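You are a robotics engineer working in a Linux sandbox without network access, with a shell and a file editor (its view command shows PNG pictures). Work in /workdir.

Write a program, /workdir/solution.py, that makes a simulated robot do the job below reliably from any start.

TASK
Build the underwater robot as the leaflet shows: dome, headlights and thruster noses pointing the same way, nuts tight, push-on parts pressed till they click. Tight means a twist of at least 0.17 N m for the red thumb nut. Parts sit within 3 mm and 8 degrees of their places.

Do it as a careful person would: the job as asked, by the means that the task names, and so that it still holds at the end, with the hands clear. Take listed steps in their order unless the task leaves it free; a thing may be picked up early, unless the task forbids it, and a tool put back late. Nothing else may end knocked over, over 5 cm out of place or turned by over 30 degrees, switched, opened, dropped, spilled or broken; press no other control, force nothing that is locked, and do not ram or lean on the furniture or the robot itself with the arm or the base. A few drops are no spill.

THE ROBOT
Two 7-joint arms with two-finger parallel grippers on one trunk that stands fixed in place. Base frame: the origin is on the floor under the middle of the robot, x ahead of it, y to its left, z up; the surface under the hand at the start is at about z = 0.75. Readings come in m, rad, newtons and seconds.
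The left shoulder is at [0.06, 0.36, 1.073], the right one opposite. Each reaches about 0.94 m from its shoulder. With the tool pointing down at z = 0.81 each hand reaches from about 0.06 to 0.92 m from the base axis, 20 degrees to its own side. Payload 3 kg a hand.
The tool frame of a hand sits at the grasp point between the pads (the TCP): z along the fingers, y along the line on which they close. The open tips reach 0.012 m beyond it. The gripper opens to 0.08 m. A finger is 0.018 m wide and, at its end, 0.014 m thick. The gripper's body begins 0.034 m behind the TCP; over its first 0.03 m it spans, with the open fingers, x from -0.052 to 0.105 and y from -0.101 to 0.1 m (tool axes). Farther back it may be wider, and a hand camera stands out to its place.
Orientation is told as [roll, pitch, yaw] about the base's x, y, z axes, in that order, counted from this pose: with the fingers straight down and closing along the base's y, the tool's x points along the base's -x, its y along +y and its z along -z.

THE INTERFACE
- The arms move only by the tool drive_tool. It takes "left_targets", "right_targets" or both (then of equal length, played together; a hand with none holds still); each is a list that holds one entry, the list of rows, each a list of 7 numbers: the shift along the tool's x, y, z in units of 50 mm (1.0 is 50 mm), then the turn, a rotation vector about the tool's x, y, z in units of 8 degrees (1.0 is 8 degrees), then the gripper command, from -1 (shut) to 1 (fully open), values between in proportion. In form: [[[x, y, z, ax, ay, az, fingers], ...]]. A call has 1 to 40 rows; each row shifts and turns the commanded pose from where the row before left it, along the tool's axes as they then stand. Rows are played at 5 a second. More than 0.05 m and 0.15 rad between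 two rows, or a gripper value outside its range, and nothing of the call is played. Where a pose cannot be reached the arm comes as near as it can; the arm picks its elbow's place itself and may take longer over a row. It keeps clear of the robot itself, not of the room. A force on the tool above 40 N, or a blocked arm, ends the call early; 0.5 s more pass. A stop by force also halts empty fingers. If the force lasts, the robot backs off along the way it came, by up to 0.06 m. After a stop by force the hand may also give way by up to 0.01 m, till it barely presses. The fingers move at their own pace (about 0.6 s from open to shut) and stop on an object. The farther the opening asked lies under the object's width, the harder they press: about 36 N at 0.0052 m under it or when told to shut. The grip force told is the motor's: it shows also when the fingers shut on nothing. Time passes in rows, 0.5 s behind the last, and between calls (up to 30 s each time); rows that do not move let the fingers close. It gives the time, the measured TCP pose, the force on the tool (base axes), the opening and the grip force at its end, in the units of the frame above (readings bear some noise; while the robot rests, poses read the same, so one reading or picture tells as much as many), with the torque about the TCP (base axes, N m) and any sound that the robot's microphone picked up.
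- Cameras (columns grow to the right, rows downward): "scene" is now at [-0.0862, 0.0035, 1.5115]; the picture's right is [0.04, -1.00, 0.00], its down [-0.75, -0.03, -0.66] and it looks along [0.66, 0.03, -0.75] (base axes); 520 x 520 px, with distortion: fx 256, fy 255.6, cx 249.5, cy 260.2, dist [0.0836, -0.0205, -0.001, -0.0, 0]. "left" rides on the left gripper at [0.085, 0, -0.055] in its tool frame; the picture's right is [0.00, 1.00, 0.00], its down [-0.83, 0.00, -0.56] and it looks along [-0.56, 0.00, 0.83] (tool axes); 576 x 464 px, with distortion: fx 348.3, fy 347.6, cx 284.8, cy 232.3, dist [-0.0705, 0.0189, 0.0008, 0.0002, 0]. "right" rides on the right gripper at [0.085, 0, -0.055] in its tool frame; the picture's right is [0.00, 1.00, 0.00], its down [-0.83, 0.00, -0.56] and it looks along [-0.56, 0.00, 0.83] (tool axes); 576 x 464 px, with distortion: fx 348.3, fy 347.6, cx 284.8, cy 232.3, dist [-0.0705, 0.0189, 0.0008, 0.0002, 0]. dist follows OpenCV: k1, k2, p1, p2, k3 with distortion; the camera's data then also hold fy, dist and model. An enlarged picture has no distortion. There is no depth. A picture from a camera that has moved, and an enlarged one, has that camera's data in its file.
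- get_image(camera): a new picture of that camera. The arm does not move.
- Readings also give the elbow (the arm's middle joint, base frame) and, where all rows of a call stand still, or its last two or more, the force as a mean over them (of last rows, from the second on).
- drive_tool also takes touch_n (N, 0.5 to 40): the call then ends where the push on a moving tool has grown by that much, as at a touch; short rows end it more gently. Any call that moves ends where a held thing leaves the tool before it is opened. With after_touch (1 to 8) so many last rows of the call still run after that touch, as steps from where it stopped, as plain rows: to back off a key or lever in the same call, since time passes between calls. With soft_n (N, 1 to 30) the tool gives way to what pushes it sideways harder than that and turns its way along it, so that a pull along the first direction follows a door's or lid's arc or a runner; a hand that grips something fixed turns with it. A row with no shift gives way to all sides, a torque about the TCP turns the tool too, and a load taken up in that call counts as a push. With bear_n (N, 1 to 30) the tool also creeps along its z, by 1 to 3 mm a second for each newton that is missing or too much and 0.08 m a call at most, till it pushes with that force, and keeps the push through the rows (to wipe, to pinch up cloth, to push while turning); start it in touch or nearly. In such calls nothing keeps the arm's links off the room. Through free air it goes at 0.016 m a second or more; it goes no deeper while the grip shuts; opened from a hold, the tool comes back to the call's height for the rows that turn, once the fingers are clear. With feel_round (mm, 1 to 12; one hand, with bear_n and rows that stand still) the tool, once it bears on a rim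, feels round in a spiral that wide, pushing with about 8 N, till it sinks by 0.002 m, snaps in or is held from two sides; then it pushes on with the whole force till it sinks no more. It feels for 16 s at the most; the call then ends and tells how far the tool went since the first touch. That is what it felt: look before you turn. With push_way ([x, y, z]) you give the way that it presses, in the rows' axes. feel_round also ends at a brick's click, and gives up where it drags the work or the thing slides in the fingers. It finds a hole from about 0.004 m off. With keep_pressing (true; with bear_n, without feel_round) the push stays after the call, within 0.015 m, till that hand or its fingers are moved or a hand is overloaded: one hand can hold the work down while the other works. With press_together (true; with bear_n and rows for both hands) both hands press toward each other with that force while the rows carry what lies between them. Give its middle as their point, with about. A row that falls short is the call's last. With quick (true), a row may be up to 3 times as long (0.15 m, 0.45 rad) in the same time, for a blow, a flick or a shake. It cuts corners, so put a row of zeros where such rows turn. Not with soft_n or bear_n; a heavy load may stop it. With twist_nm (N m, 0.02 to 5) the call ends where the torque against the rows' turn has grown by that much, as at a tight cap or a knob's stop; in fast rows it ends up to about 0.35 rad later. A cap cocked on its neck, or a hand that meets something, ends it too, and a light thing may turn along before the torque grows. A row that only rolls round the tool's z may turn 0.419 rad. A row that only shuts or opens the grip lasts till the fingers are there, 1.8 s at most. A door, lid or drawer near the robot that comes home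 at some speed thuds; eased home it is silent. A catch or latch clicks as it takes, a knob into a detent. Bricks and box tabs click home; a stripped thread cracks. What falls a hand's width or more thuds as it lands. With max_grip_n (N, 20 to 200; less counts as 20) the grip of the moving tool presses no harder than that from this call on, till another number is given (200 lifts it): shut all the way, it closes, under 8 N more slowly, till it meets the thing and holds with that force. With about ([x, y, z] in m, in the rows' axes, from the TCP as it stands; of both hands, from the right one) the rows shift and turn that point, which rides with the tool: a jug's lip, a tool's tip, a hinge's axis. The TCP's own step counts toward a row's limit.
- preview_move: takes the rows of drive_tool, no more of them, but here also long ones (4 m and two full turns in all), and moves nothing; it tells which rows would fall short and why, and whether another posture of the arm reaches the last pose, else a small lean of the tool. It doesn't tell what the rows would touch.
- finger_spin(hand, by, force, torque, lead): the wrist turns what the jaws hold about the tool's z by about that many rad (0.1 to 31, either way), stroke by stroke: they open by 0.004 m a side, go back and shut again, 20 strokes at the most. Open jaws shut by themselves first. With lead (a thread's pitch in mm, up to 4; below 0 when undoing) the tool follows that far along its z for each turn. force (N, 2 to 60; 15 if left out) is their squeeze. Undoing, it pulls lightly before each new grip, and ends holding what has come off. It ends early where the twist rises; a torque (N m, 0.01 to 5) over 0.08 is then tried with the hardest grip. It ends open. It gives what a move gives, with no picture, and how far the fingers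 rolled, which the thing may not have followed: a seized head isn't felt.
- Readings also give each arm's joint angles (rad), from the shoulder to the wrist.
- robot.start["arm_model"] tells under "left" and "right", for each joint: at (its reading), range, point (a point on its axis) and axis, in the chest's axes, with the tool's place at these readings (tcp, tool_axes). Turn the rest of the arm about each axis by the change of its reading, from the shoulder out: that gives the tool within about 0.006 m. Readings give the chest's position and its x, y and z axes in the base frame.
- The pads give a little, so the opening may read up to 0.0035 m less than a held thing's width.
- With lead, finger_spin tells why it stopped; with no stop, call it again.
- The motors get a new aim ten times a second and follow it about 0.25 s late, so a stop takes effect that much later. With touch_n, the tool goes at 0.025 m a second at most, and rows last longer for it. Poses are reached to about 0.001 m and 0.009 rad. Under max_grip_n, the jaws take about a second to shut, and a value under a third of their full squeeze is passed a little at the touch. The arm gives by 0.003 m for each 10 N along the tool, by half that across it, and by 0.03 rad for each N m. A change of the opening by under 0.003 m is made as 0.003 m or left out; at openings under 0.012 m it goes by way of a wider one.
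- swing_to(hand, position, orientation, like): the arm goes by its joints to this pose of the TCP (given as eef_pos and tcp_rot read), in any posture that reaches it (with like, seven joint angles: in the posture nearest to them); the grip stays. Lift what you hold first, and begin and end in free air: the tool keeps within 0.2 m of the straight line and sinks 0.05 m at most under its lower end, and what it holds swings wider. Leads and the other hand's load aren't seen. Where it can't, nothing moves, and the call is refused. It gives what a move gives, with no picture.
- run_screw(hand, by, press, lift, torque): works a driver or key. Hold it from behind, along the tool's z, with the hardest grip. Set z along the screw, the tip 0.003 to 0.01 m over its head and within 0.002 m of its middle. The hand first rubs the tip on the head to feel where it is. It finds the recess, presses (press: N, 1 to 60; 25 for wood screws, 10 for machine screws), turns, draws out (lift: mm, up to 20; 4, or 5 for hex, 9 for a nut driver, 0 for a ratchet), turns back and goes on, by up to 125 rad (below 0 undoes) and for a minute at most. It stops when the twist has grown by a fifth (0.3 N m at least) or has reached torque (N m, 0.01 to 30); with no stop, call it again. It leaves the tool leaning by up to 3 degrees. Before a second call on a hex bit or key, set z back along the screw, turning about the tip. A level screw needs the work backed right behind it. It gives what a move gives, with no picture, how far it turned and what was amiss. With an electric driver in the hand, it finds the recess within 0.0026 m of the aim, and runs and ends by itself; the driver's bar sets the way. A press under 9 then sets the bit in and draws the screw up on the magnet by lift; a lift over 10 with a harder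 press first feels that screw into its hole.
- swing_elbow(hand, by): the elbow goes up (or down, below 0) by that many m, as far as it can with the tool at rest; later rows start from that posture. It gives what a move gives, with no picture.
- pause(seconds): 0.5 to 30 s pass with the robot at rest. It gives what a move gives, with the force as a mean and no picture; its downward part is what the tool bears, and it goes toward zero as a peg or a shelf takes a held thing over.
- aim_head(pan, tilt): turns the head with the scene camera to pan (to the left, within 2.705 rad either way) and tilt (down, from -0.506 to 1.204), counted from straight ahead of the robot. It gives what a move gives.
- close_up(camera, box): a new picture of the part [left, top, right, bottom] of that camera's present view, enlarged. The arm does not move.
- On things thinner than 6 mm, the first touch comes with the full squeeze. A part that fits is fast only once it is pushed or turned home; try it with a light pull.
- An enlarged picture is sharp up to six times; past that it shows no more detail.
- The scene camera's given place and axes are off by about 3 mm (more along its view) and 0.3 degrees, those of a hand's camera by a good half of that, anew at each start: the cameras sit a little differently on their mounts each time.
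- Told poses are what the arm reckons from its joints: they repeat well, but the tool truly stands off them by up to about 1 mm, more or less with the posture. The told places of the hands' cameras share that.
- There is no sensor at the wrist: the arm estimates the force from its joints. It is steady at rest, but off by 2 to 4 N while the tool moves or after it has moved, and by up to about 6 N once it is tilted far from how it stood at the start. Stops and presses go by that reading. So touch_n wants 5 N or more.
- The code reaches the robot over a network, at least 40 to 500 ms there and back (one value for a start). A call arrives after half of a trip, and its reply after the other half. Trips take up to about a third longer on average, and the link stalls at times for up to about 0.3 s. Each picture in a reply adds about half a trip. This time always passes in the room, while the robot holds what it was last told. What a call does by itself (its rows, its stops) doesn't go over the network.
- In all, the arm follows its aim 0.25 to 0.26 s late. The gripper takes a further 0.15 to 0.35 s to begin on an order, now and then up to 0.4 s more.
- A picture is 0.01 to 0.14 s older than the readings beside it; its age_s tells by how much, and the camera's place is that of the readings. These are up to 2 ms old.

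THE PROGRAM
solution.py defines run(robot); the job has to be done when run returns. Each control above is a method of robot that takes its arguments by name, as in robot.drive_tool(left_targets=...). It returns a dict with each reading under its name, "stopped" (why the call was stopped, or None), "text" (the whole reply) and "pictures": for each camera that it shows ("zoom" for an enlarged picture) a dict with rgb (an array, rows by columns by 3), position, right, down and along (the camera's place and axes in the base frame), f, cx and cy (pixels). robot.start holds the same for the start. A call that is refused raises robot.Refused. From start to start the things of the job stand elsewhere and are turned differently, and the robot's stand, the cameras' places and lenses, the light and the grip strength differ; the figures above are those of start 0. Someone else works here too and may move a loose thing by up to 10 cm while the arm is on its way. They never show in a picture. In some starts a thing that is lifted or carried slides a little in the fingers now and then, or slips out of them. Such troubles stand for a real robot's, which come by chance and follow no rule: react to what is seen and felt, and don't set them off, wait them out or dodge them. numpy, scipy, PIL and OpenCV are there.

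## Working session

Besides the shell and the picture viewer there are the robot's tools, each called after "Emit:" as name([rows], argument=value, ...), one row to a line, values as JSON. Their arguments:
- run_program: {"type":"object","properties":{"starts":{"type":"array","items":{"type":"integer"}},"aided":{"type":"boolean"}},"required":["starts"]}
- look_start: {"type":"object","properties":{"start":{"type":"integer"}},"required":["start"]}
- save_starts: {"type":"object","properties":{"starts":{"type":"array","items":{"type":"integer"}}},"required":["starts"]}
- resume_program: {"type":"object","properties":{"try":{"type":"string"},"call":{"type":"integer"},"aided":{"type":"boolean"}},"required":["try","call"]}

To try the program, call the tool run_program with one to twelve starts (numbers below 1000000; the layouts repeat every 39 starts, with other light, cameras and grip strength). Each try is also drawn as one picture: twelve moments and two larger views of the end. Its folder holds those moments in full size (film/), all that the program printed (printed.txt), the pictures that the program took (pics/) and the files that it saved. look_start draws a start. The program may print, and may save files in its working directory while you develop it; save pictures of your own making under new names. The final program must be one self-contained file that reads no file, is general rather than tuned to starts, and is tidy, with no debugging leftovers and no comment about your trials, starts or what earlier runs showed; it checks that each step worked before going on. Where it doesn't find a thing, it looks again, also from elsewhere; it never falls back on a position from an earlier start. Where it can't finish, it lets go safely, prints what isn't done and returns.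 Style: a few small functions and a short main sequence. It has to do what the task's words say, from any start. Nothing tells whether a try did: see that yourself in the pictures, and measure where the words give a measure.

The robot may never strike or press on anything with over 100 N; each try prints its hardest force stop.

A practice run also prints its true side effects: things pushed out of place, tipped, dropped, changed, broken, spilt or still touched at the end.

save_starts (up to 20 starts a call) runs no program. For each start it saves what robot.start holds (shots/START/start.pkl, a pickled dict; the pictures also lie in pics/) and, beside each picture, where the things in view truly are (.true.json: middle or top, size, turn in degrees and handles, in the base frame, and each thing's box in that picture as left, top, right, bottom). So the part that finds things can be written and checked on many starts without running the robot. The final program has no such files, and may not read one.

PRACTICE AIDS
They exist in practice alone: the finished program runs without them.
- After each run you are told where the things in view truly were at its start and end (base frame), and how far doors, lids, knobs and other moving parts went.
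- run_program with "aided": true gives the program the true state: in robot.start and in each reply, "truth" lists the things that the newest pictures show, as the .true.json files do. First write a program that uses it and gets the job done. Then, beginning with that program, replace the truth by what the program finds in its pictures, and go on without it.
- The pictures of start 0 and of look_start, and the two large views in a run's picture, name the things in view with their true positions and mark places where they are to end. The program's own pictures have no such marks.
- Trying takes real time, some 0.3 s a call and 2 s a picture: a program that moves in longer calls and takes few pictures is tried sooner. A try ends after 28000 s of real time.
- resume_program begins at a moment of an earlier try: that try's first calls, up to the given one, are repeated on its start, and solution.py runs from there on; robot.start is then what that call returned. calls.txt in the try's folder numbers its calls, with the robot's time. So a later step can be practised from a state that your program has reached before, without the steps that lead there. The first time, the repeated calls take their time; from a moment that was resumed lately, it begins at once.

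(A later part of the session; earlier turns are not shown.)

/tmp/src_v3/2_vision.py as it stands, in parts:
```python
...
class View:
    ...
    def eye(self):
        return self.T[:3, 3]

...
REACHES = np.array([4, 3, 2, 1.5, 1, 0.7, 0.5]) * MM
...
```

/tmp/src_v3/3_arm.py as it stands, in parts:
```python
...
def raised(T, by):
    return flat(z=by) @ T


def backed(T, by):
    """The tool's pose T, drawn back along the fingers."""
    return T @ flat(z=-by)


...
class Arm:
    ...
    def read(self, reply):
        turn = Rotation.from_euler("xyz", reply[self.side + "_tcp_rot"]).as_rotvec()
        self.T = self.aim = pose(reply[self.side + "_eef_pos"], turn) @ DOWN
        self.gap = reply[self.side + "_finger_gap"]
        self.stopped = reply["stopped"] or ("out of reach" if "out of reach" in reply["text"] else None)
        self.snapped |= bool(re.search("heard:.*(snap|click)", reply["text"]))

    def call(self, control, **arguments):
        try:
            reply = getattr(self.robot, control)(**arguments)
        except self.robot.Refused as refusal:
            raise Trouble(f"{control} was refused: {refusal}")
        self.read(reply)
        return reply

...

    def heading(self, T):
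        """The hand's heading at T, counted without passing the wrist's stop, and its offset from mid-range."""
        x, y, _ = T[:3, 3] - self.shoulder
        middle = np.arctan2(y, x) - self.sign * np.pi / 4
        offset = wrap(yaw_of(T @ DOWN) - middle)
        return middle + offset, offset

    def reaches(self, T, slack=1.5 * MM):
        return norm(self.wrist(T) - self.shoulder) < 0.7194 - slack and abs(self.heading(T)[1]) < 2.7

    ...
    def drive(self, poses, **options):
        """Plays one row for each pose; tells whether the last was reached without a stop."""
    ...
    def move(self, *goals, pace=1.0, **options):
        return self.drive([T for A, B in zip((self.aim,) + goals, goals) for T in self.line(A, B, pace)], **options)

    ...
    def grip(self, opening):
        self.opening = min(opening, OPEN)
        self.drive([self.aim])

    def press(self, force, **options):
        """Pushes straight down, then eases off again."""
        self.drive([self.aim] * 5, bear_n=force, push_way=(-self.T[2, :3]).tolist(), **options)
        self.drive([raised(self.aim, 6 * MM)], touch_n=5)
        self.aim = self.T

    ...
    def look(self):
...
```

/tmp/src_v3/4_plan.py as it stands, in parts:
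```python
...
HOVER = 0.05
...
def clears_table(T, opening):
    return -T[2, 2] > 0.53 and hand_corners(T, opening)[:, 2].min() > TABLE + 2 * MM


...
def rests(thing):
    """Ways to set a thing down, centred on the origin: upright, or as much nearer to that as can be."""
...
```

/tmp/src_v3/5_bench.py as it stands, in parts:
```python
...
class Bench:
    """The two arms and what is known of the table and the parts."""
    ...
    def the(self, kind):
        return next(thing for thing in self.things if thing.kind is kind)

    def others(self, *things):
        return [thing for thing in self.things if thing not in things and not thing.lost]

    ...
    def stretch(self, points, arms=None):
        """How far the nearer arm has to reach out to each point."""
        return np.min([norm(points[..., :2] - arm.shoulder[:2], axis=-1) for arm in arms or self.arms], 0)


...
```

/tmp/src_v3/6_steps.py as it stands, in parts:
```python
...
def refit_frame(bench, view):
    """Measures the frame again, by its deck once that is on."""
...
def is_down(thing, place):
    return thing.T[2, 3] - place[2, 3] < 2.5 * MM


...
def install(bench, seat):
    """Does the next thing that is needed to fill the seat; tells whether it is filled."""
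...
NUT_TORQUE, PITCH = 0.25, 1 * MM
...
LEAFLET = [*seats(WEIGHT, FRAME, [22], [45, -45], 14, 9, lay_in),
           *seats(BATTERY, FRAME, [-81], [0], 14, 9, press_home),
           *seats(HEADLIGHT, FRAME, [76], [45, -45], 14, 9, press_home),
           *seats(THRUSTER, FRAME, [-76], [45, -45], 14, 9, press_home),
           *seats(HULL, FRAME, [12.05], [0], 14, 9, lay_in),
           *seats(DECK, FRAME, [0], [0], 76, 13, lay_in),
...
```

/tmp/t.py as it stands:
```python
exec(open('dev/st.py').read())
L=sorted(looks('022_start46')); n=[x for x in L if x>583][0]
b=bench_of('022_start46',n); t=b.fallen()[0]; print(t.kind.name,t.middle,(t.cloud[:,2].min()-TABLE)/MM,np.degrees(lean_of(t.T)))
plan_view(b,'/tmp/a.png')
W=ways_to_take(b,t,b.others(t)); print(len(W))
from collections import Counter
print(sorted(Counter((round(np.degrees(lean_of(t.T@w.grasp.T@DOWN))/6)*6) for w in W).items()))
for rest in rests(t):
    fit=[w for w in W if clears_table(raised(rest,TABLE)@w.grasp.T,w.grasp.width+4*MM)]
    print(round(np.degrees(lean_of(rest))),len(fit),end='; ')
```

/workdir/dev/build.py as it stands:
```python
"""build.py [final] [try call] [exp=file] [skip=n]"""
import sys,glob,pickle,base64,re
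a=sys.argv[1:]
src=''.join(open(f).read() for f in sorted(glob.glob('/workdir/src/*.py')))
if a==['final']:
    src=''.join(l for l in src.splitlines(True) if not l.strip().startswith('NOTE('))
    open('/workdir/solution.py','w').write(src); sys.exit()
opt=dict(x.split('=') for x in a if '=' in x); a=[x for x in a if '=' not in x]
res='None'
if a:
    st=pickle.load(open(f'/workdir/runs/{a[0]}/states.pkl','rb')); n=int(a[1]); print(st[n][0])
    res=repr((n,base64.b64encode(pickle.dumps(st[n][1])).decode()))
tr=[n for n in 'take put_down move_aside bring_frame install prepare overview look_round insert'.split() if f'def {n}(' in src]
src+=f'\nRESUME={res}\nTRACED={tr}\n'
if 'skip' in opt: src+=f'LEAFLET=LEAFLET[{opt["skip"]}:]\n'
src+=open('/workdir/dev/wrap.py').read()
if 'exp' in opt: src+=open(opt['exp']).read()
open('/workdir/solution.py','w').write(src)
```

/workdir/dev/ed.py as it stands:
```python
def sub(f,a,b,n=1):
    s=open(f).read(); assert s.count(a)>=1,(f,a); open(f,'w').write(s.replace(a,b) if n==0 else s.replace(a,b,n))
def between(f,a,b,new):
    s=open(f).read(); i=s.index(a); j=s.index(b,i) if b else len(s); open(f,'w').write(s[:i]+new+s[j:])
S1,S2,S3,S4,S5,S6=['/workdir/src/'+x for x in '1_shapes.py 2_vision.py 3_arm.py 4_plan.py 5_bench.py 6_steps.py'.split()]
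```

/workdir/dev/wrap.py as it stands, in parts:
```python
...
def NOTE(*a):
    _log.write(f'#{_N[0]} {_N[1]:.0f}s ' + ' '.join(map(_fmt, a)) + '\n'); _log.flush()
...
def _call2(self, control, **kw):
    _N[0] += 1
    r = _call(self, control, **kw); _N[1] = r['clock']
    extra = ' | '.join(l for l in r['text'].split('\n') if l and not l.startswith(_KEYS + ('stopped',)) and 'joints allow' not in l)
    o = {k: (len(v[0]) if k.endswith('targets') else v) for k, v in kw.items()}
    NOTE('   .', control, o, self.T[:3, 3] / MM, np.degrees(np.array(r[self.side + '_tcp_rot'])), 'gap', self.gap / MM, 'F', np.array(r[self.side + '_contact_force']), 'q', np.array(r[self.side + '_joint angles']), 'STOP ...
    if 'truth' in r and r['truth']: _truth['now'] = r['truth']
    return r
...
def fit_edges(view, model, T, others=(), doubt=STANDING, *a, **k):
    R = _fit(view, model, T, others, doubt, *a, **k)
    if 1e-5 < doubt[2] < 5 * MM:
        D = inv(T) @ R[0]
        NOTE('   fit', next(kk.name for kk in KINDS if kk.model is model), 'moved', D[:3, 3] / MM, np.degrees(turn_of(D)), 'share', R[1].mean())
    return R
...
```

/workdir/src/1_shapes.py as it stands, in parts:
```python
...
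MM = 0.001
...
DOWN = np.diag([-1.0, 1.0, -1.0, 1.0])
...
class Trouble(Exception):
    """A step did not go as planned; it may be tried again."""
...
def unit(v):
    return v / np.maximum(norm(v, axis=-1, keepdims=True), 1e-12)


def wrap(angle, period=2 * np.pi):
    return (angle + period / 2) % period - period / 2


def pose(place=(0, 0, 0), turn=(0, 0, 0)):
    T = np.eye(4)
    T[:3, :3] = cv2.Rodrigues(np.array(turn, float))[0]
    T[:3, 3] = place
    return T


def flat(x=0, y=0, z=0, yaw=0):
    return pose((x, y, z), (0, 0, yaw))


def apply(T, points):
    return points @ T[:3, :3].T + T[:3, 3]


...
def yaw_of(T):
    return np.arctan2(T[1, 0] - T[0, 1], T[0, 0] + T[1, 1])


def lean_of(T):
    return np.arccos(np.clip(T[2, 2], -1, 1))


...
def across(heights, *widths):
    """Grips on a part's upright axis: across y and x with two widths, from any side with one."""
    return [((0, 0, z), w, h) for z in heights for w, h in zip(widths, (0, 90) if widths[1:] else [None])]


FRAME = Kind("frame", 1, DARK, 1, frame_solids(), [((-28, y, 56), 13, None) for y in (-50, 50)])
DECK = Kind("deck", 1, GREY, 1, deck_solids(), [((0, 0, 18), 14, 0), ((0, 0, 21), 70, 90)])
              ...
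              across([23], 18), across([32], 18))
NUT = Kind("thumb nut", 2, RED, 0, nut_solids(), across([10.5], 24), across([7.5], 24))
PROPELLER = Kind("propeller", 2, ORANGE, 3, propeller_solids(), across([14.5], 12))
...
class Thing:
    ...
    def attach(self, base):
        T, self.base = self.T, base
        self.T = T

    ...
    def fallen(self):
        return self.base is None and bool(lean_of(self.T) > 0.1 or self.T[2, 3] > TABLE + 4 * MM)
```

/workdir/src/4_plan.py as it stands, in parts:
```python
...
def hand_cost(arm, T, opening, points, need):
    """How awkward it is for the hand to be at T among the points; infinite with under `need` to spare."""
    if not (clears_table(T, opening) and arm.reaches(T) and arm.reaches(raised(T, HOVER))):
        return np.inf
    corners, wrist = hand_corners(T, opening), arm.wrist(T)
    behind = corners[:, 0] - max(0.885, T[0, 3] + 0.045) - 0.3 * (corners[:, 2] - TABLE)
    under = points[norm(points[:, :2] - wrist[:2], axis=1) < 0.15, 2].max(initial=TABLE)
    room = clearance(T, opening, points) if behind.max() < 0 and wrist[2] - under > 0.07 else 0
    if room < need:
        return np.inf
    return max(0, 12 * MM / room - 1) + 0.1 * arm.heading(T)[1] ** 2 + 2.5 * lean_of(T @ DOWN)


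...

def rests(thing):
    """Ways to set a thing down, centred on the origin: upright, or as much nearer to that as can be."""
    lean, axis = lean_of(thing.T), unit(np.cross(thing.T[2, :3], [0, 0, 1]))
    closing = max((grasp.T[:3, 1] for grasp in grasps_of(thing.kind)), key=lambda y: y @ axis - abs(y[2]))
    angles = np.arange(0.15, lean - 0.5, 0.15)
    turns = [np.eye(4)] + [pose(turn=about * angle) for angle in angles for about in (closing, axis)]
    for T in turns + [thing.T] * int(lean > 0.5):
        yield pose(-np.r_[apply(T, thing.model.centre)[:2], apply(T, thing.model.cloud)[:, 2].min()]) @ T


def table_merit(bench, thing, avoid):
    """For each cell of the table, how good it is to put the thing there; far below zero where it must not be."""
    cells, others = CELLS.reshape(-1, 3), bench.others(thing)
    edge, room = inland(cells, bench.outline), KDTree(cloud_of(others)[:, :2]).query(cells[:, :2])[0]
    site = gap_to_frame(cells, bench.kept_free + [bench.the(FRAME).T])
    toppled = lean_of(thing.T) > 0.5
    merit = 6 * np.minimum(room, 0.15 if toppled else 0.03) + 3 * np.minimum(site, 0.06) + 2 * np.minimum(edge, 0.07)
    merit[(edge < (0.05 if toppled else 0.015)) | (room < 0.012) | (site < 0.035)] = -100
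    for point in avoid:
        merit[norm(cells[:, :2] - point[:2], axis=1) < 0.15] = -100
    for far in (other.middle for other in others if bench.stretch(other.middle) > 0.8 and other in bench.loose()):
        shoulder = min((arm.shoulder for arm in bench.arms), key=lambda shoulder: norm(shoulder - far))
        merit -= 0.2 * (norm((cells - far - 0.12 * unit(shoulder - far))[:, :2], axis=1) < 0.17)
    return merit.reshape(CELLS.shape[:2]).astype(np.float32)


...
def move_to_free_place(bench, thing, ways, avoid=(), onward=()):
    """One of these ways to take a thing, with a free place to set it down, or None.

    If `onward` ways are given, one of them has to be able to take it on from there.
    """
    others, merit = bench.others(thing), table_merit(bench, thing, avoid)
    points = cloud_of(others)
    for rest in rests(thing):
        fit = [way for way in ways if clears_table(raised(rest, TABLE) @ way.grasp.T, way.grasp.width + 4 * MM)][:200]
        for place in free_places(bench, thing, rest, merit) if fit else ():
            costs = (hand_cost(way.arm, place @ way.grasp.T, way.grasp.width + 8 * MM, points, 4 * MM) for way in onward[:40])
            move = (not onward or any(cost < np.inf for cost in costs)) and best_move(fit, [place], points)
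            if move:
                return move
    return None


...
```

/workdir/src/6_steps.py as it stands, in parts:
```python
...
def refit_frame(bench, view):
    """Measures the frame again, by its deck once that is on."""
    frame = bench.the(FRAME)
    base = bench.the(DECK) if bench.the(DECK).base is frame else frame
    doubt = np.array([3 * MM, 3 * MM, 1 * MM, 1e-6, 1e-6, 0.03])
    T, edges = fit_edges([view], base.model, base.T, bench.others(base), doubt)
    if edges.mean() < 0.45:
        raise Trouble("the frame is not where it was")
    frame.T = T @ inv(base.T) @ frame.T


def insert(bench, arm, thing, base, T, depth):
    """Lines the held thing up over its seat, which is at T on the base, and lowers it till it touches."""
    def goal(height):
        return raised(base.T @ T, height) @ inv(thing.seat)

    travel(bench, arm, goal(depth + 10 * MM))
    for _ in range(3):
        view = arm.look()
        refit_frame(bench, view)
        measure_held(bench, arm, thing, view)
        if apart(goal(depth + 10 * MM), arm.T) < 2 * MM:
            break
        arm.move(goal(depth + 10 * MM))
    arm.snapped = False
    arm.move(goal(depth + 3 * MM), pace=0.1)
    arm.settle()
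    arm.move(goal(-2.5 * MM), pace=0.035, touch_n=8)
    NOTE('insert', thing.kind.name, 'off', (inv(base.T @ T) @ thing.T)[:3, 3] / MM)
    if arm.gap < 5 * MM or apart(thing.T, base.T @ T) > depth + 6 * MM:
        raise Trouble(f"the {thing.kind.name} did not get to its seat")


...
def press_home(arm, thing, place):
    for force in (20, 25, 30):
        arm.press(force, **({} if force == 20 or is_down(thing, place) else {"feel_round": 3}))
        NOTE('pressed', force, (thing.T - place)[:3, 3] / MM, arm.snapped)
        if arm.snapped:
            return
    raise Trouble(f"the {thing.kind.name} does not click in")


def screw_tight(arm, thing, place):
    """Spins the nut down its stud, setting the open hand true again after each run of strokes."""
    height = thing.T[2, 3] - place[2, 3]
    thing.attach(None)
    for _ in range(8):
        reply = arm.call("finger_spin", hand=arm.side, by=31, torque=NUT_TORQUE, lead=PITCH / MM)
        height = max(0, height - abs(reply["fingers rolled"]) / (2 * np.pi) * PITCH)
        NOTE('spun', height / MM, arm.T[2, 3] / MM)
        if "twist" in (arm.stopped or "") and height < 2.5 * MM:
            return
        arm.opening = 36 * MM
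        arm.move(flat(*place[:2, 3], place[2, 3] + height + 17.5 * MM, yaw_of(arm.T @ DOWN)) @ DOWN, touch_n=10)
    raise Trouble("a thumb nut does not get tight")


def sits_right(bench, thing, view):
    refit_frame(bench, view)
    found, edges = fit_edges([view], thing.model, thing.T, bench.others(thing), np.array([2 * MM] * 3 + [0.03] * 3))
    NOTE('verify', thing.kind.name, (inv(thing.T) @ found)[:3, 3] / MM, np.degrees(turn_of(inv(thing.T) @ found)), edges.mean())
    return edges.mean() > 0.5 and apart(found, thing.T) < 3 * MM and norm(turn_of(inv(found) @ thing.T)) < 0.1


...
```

```bash
cd /workdir; cat > /tmp/ed1.py <<'EOF'
exec(open('/workdir/dev/ed.py').read())
between(S4,'def rests(','def table_merit','''def rests(thing, ways):
    """Ways to set a thing down, centred on the origin: upright, or as much nearer to that as these grasps may get it."""
    lean, toppled_about = lean_of(thing.T), unit(np.cross(thing.T[2, :3], [0, 0, 1]))
    axes = np.unique(np.round([side * way.grasp.T[:3, 1] for way in ways for side in (1, -1)] + [toppled_about], 3), axis=0)
    leaning = [pose(turn=axis * angle) for angle in np.arange(0.15, lean - 0.5, 0.15) for axis in axes if abs(axis[2]) < 0.1]
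    for T in [np.eye(4)] + leaning + [thing.T] * int(lean > 0.5):
        yield pose(-np.r_[apply(T, thing.model.centre)[:2], apply(T, thing.model.cloud)[:, 2].min()]) @ T


''')
sub(S4,'for rest in rests(thing):','for rest in rests(thing, ways):')
sub(S4,'''    merit[(edge <''','''    merit -= 6 * toppled * np.maximum(0, bench.stretch(cells) - 0.66)
    merit[(edge <''')
sub(S4,'''    if not (clears_table(T, opening) and arm.reaches(T) and arm.reaches(raised(T, HOVER))):
''','''    if not (clears_table(T, opening) and all(map(arm.reaches, (T, backed(T, HOVER), raised(T, HOVER))))):
''')
sub(S1,'lean_of(self.T) > 0.1 or','lean_of(self.T) > 0.17 or')
between(S3,'    def heading(self','    def reaches','''    def mid_range(self, place):
        """The heading that the hand has at this place with its wrist halfway between the stops."""
        x, y, _ = place - self.shoulder
        return np.arctan2(y, x) - self.sign * np.pi / 4

    def heading(self, T):
        """The hand's heading at T, counted without passing the wrist's stop, and its offset from mid-range."""
        middle = self.mid_range(T[:3, 3])
        offset = wrap(yaw_of(T @ DOWN) - middle)
        return middle + offset, offset

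''')
sub(S3,'''        self.gap = reply[''','''        self.twist = reply[self.side + "_torque"][2]
        self.gap = reply[''')
sub(S1,'across([10.5], 24), across([7.5], 24)','across([12], 24), across([10, 7.5], 24)')
between(S6,'    doubt = np.array([3 * MM, 3 * MM, 1 * MM','def insert','''    doubt, others = np.array([3 * MM, 3 * MM, 1 * MM, 1e-6, 1e-6, 0.03]), bench.others(base)
    fits = [fit_edges([view], base.model, base.T, others, doubt, reaches=np.r_[wide, REACHES]) for wide in ([], [9 * MM, 6 * MM])]
    T, edges = max(fits, key=lambda fit: fit[1].mean())
    if len(edges) < 50:
        return
    if edges.mean() < 0.45:
        raise Trouble("the frame is not where it was")
    frame.T = T @ inv(base.T) @ frame.T


''')
between(S6,'    for force in (20, 25, 30):','def sits_right','''    for force in (20, 25, 30):
        arm.press(force, **({"feel_round": 3} if force == 25 and not is_down(thing, place) else {}))
        NOTE('pressed', force, (thing.T - place)[:3, 3] / MM, arm.snapped)
        if arm.snapped:
            return
    raise Trouble(f"the {thing.kind.name} does not click in")


def screw_tight(arm, thing, place):
    """Turns the nut down by strokes of the wrist; between them the hand turns back above the deck's fittings."""
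    def wrist_at(offset, lift=0):
        return flat(*place[:3, 3], arm.mid_range(place[:3, 3]) + offset) @ flat(z=19 * MM + lift) @ DOWN

    for _ in range(16):
        end = wrist_at(-2.4)
        end[2, 3] = arm.aim[2, 3] - PITCH * (arm.heading(arm.aim)[1] + 2.4) / (2 * np.pi)
        arm.move(end, twist_nm=NUT_TORQUE)
        NOTE('stroke', arm.heading(arm.T)[1], arm.twist, arm.stopped)
        if arm.stopped:
            return
        arm.grip(32 * MM)
        arm.move(wrist_at(-2.4, 18 * MM))
        arm.move(wrist_at(2.4, 18 * MM))
        arm.move(wrist_at(2.4), touch_n=8)
        arm.grip(0)
    raise Trouble("a thumb nut does not get tight")


''')
sub('/workdir/dev/wrap.py',"'q', np.array","'Tz', float(r[self.side + '_torque'][2]) * 100, 'q', np.array")
EOF
python3 /tmp/ed1.py; sed -i 's/rests(t)/rests(t,W)/; s/    print(round(np.degrees(lean_of(rest))),len(fit),end/    if fit: print(round(np.degrees(lean_of(rest))),len(fit),end/' /tmp/t.py; python3 /tmp/t.py | cut -c1-300
cat > /tmp/e1.py <<'EOF'

def EXPERIMENT(robot):
    bench = Bench(robot); seat = next(s for s in LEAFLET if s.kind is NUT)
    def probe(arm, thing, place):
        screw_tight(arm, thing, place)
        def tz(tag):
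            arm.call('pause', seconds=1.0); NOTE(tag, 'yaw', np.degrees(yaw_of(arm.T @ DOWN)), 'Tz', arm.twist * 100)
        def frame():
            arm.grip(32 * MM); tz('open'); T = arm.aim; arm.move(raised(T, 0.05)); refit_frame(bench, arm.look()); NOTE('frame yaw', np.degrees(yaw_of(bench.the(FRAME).T)))
            arm.move(flat(*(bench.the(DECK).T @ seat.T)[:2, 3], T[2, 3], arm.mid_range(T[:3, 3])) @ flat(z=.05) @ DOWN); arm.move(raised(arm.aim, -.05), touch_n=8); tz('open'); arm.grip(0); tz('shut')
        tz('stop'); thing.attach(bench.the(DECK)); frame()
        for k in range(12):
            arm.drive([arm.aim @ flat(yaw=0.02)]); tz(f'fwd{k}')
        frame()
        for k in range(14):
            arm.drive([arm.aim @ flat(yaw=-0.02)]); tz(f'back{k}')
        frame()
    install(bench, seat._replace(fasten=probe))
EOF
python3 dev/build.py 022_start40 323 exp=/tmp/e1.py; grep -n "^32[2-4] " runs/022_start40/calls.txt
```

```text
thumb nut [ 0.83 -0.36  0.76] 0.0 178.89345646036938
76
[(0, 17), (6, 20), (12, 5), (18, 6), (24, 9), (30, 10), (36, 5), (42, 2), (48, 2)]
103 1; 103 1; 112 3; 112 3; 112 2; 112 2; 112 2; 112 1; 120 5; 120 9; 120 8; 120 7; 120 7; 120 4; 120 2; 129 6; 129 14; 129 18; 129 18; 129 17; 129 9; 129 3; 137 9; 138 21; 138 28; 138 30; 138 26; 138 15; 137 5; 146 15; 146 3; 146 27; 146 8; 146 37; 146 11; 146 11; 146 39; 146 9; 146 34; 146 5; 146 
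install
322:322 663.6 s pause
323:323 663.8 s get_image
324:324 668.8 s drive_tool
```

```bash
cd /workdir; ls; cat /tmp/e1.py; wc -l src/*.py; cat src/6_steps.py
```

```text
dev
pics
runs
shots
solution.py
src
start0

def EXPERIMENT(robot):
    bench = Bench(robot); seat = next(s for s in LEAFLET if s.kind is NUT)
    def probe(arm, thing, place):
        screw_tight(arm, thing, place)
        def tz(tag):
            arm.call('pause', seconds=1.0); NOTE(tag, 'yaw', np.degrees(yaw_of(arm.T @ DOWN)), 'Tz', arm.twist * 100)
        def frame():
            arm.grip(32 * MM); tz('open'); T = arm.aim; arm.move(raised(T, 0.05)); refit_frame(bench, arm.look()); NOTE('frame yaw', np.degrees(yaw_of(bench.the(FRAME).T)))
            arm.move(flat(*(bench.the(DECK).T @ seat.T)[:2, 3], T[2, 3], arm.mid_range(T[:3, 3])) @ flat(z=.05) @ DOWN); arm.move(raised(arm.aim, -.05), touch_n=8); tz('open'); arm.grip(0); tz('shut')
        tz('stop'); thing.attach(bench.the(DECK)); frame()
        for k in range(12):
            arm.drive([arm.aim @ flat(yaw=0.02)]); tz(f'fwd{k}')
        frame()
        for k in range(14):
            arm.drive([arm.aim @ flat(yaw=-0.02)]); tz(f'back{k}')
        frame()
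    install(bench, seat._replace(fasten=probe))
  339 src/1_shapes.py
  361 src/2_vision.py
  119 src/3_arm.py
  177 src/4_plan.py
  165 src/5_bench.py
  327 src/6_steps.py
 1488 total
# ---------------------------------------------------------------- taking and putting

FIRM = np.array([0.3 * MM, 0.7 * MM, 0.2 * MM, 1e-6, 1e-6, 0.02])
SLID = np.array([4 * MM, 0.7 * MM, 4 * MM, 1e-6, 0.15, 0.02])


def take(bench, thing, move):
    """Looks at the thing from close by and grips it."""
    arm, grasp = move.arm, move.grasp
    planned = thing.T @ grasp.T
    arm.opening = min(grasp.width + 8 * MM, OPEN)
    travel(bench, arm, backed(planned, HOVER))
    check_loose(bench, arm.look(), thing)
    T = thing.T @ grasp.T
    if apart(T, planned) > 8 * MM or norm(turn_of(inv(T) @ planned)) > 0.15:
        raise Trouble(f"the {thing.kind.name} stands otherwise than it seemed")
    if not (arm.move(backed(T, HOVER - 5 * MM), backed(T, 35 * MM)) and arm.move(T, touch_n=8)):
        raise Trouble(f"the fingers met something beside the {thing.kind.name}")
    arm.grip(0)
    thing.attach(arm)
    if not -4 * MM < arm.gap - grasp.width < 2 * MM:
        let_go(arm, thing)
        thing.forget()
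        raise Trouble(f"the {thing.kind.name} was not between the fingers")


def let_go(arm, thing, base=None):
    thing.attach(base)
    arm.grip(arm.gap + 5 * MM)
    arm.move(backed(arm.aim, 20 * MM), pace=0.2)
    arm.move(backed(arm.aim, HOVER - 20 * MM))


def measure_held(bench, arm, thing, view):
    """Measures how the thing sits in the fingers; it is taken to have slid only where that shows clearly."""
    if arm.gap < 5 * MM:
        raise Trouble(f"the {thing.kind.name} has slipped out")
    (firm, edges), (slid, better) = [fit_edges([view], thing.model, thing.T, bench.others(thing), doubt, arm.T)
                                     for doubt in (FIRM, SLID)]
    thing.T = slid if better.mean() > edges.mean() + 0.06 else firm


def put_down(bench, thing, move, anew):
    """Sets the held thing on the table; `anew` tells that it may not stay as it is put and has to be found again."""
    arm = move.arm
    travel(bench, arm, raised(move.target, 15 * MM) @ inv(thing.seat))
    measure_held(bench, arm, thing, arm.look())
    arm.move(raised(move.target, -1.0 * MM) @ inv(thing.seat), pace=0.05, touch_n=7)
    if apart(thing.T, move.target) > 7 * MM:
        raise Trouble(f"the {thing.kind.name} did not get down to the table")
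    thing.T = move.target
    let_go(arm, thing)
    if anew:
        return thing.forget()
    check_loose(bench, arm.look(), thing)


def move_aside(bench, thing, avoid=(), onward=(), waiting=()):
    """Carries the thing to a free place, or else first a part that hinders that."""
    move = move_to_free_place(bench, thing, ways_to_take(bench, thing, bench.others(thing)), avoid, onward)
    if not move:
        return move_aside(bench, *hindrance(bench, thing, waiting), waiting=[thing, *waiting])
    toppled = lean_of(thing.T) > 0.1
    take(bench, thing, move)
    put_down(bench, thing, move, toppled)


def empty_hands(bench):
    """After a failed try, sets down what a hand still holds, or notes that it has dropped."""
    for arm in bench.arms:
        thing = bench.held(arm)
        if thing and arm.gap < 5 * MM:
            thing.forget()
        elif thing:
            move = move_to_free_place(bench, thing, [Move(0, arm, Grasp(inv(thing.seat), arm.gap, 0), None)])
            if not (move and arm.move(raised(arm.aim, 15 * MM), pace=0.1, touch_n=10)):
                arm.move(raised(arm.aim, -0.15), touch_n=6)
                let_go(arm, thing)
                return thing.forget()
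            put_down(bench, thing, move, lean_of(move.target) > 0.1)


# ---------------------------------------------------------------- the frame

def in_the_way(bench, site):
    """The loose parts that stand on the frame's way to the site, or too close to it to be taken."""
    way = frame_way(bench, site)
    return [thing for thing in bench.loose() if gap_to_frame(thing.cloud[::5], [site]).min() < 0.035
            or gap_to_frame(thing.cloud[::5], way).min() < 0.008]


def within_reach(bench, site, limit=0.79):
    """Whether both hands, fingers down, reach every seat of the frame at this site."""
    seats = apply(site, np.c_[rect(0.16, 0.09), np.zeros(4)])
    return all(bench.stretch(seats, [arm]).max() < limit for arm in bench.arms)


def choose_site(bench, suits):
    """A pose on the table that suits the frame, with the fewest parts to move first."""
    sites = [flat(x, y, TABLE, yaw) for x, y, yaw
             in product(np.arange(0.55, 0.7, 0.01), np.arange(-0.14, 0.25, 0.02), (-1.75, -1.57, -1.4))]
    corners = np.c_[rect(0.22, 0.136), np.zeros(4)]
    sites = [site for site in sites if inland(apply(site, corners), bench.outline).min() > 0.005]
    sites.sort(key=lambda site: len(in_the_way(bench, site)) + 2 * apart(site, bench.the(FRAME).T) + abs(yaw_of(site) + 1.57))
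    for site in filter(suits, sites):
        return site
    raise Trouble("there is no place for the frame from which everything is within reach")


def bring_frame(bench, site):
    frame = bench.the(FRAME)
    others = bench.others(frame)
    move = best_move(ways_to_take(bench, frame, others, upright=True), [site], cloud_of(others))
    if not move:
        raise Trouble("there is no way to move the frame")
    take(bench, frame, move)
    arm, goal = move.arm, site @ inv(frame.seat)
    arm.move(raised(arm.T, 5 * MM), raised(goal, 5 * MM), goal, pace=0.15)
    let_go(arm, frame)
    frame.T = flat(*frame.T[:2, 3], TABLE, yaw_of(frame.T))
    check_loose(bench, arm.look(), frame)


def prepare(bench):
    """Does the next thing that is needed to have the frame within reach; tells whether it is.

    A part so far out that the frame would then bar the way to it is fetched first.
    """
    def ways(thing, *sites):
        return len(ways_to_take(bench, thing, [Thing(FRAME, site) for site in sites]))

    def barred(thing, site, enough=6):
        return bench.stretch(thing.middle) > 0.8 and ways(thing, site) < min(enough, ways(thing))

    here = bench.the(FRAME).T
    site = here if within_reach(bench, here, 0.795) else choose_site(bench, lambda site: within_reach(bench, site))
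    far = next((thing for thing in bench.loose() if barred(thing, site)), None)
    if far and barred(far, here, 1):
        site, far = choose_site(bench, lambda site: not barred(far, site)), None
    bench.kept_free = frame_way(bench, site)
    hindering = [far] if far else in_the_way(bench, site) if site is not here else []
    if hindering:
        move_aside(bench, min(hindering, key=lambda thing: thing.T[0, 3]))
    elif site is not here:
        bring_frame(bench, site)
    return site is here and not far


# ---------------------------------------------------------------- fitting

def refit_frame(bench, view):
    """Measures the frame again, by its deck once that is on."""
    frame = bench.the(FRAME)
    base = bench.the(DECK) if bench.the(DECK).base is frame else frame
    doubt, others = np.array([3 * MM, 3 * MM, 1 * MM, 1e-6, 1e-6, 0.03]), bench.others(base)
    fits = [fit_edges([view], base.model, base.T, others, doubt, reaches=np.r_[wide, REACHES]) for wide in ([], [9 * MM, 6 * MM])]
    T, edges = max(fits, key=lambda fit: fit[1].mean())
    if len(edges) < 50:
        return
    if edges.mean() < 0.45:
        raise Trouble("the frame is not where it was")
    frame.T = T @ inv(base.T) @ frame.T


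def insert(bench, arm, thing, base, T, depth):
    """Lines the held thing up over its seat, which is at T on the base, and lowers it till it touches."""
    def goal(height):
        return raised(base.T @ T, height) @ inv(thing.seat)

    travel(bench, arm, goal(depth + 10 * MM))
    for _ in range(3):
        view = arm.look()
        refit_frame(bench, view)
        measure_held(bench, arm, thing, view)
        if apart(goal(depth + 10 * MM), arm.T) < 2 * MM:
            break
        arm.move(goal(depth + 10 * MM))
    arm.snapped = False
    arm.move(goal(depth + 3 * MM), pace=0.1)
    arm.settle()
    arm.move(goal(-2.5 * MM), pace=0.035, touch_n=8)
    NOTE('insert', thing.kind.name, 'off', (inv(base.T @ T) @ thing.T)[:3, 3] / MM)
    if arm.gap < 5 * MM or apart(thing.T, base.T @ T) > depth + 6 * MM:
        raise Trouble(f"the {thing.kind.name} did not get to its seat")


def is_down(thing, place):
    return thing.T[2, 3] - place[2, 3] < 2.5 * MM


def lay_in(arm, thing, place):
    if not is_down(thing, place):
        arm.press(10, feel_round=3)
        NOTE('felt', (thing.T - place)[:3, 3] / MM)
    if not is_down(thing, place):
        raise Trouble(f"the {thing.kind.name} does not go into its seat")


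def press_home(arm, thing, place):
    for force in (20, 25, 30):
        arm.press(force, **({"feel_round": 3} if force == 25 and not is_down(thing, place) else {}))
        NOTE('pressed', force, (thing.T - place)[:3, 3] / MM, arm.snapped)
        if arm.snapped:
            return
    raise Trouble(f"the {thing.kind.name} does not click in")


def screw_tight(arm, thing, place):
    """Turns the nut down by strokes of the wrist; between them the hand turns back above the deck's fittings."""
    def wrist_at(offset, lift=0):
        return flat(*place[:3, 3], arm.mid_range(place[:3, 3]) + offset) @ flat(z=19 * MM + lift) @ DOWN

    for _ in range(16):
        end = wrist_at(-2.4)
        end[2, 3] = arm.aim[2, 3] - PITCH * (arm.heading(arm.aim)[1] + 2.4) / (2 * np.pi)
        arm.move(end, twist_nm=NUT_TORQUE)
        NOTE('stroke', arm.heading(arm.T)[1], arm.twist, arm.stopped)
        if arm.stopped:
            return
        arm.grip(32 * MM)
        arm.move(wrist_at(-2.4, 18 * MM))
        arm.move(wrist_at(2.4, 18 * MM))
        arm.move(wrist_at(2.4), touch_n=8)
        arm.grip(0)
    raise Trouble("a thumb nut does not get tight")


def sits_right(bench, thing, view):
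    refit_frame(bench, view)
    found, edges = fit_edges([view], thing.model, thing.T, bench.others(thing), np.array([2 * MM] * 3 + [0.03] * 3))
    NOTE('verify', thing.kind.name, (inv(thing.T) @ found)[:3, 3] / MM, np.degrees(turn_of(inv(thing.T) @ found)), edges.mean())
    return edges.mean() > 0.5 and apart(found, thing.T) < 3 * MM and norm(turn_of(inv(found) @ thing.T)) < 0.1


def install(bench, seat):
    """Does the next thing that is needed to fill the seat; tells whether it is filled."""
    base, moves, upright = bench.the(seat.base), [], seat.fasten is not lay_in
    for thing in bench.loose(seat.kind):
        ways = ways_to_take(bench, thing, bench.others(thing), upright)
        moves.append((best_move(ways, turned(base.T @ seat.T, seat.kind.sides), cloud_of(bench.others(thing))), thing))
    move, thing = min(moves, key=lambda m: m[0].cost if m[0] else 1000 + bench.stretch(m[1].middle))
    if not move:
        fitted = Thing(seat.kind, seat.T, base)
        move_aside(bench, thing, onward=ways_to_take(bench, fitted, bench.others(thing), upright, spare=4 * MM))
        return False
    T = inv(base.T) @ move.target
    take(bench, thing, move)
    insert(bench, move.arm, thing, base, T, seat.depth)
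    seat.fasten(move.arm, thing, base.T @ T)
    let_go(move.arm, thing, base)
    thing.seat = T
    if not sits_right(bench, thing, move.arm.look()) and seat.fasten is lay_in:
        thing.forget()
        raise Trouble(f"the {thing.kind.name} does not sit right")
    return True


# ---------------------------------------------------------------- the job

Seat = namedtuple("Seat", "kind base T depth fasten")
NUT_TORQUE, PITCH = 0.25, 1 * MM


def seats(kind, base, xs, ys, z, depth, fasten):
    """Seats in mm on the base part, with how deep a part goes into them and how it is made fast."""
    return [Seat(kind, base, flat(x * MM, y * MM, z * MM), depth * MM, fasten) for x, y in product(xs, ys)]


LEAFLET = [*seats(WEIGHT, FRAME, [22], [45, -45], 14, 9, lay_in),
           *seats(BATTERY, FRAME, [-81], [0], 14, 9, press_home),
           *seats(HEADLIGHT, FRAME, [76], [45, -45], 14, 9, press_home),
           *seats(THRUSTER, FRAME, [-76], [45, -45], 14, 9, press_home),
           *seats(HULL, FRAME, [12.05], [0], 14, 9, lay_in),
           *seats(DECK, FRAME, [0], [0], 76, 13, lay_in),
           *seats(NUT, DECK, [-28], [50, -50], 4, 9, screw_tight),
           *seats(PROPELLER, DECK, [22], [45, -45], 6, 8, press_home),
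           *seats(BEACON, DECK, [-80], [0], 4, 11, press_home),
           *seats(GUARD, DECK, [22], [45, -45], 4, 6, press_home),
           *seats(FLOAT, DECK, [80, -80], [44, -44], 4, 11, press_home)]


def achieve(bench, step, *arguments):
    """Repeats a step till it tells that it is done, seeing to lost and fallen parts on the way."""
    bench.failures, upset = 0, False
    for _ in range(40):
        try:
            empty_hands(bench)
            if upset or bench.missing():
                survey(bench)
            upset = False
            if bench.fallen():
                move_aside(bench, max(bench.fallen(), key=lambda thing: thing.middle[2]))
            elif step(bench, *arguments):
                return
        except Trouble as trouble:
            NOTE('TROUBLE', trouble)
            bench.failures, upset = bench.failures + 1, True
            for thing in bench.fallen():
                thing.forget()
            if bench.failures > 8:
                raise
    raise Trouble("too many tries")


def stand_clear(bench):
    """Lowers what a hand still holds till it rests, lets go of it and takes both arms back."""
    for arm in sorted(bench.arms, key=lambda arm: -apart(arm.T, arm.home)):
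        try:
            if bench.held(arm):
                arm.move(raised(arm.aim, -0.15 * (arm.gap > 5 * MM)), touch_n=6)
                let_go(arm, bench.held(arm))
            park(bench, arm)
        except Trouble as trouble:
            print(f"The {arm.side} arm is not parked: {trouble}")


def run(robot):
    bench, open_seats = Bench(robot), list(LEAFLET)
    try:
        achieve(bench, prepare)
        while open_seats:
            achieve(bench, install, open_seats[0])
            open_seats.pop(0)
    except Trouble as trouble:
        print(f"Giving up: {trouble}. Not fitted:", ", ".join(seat.kind.name for seat in open_seats))
    finally:
        stand_clear(bench)
```

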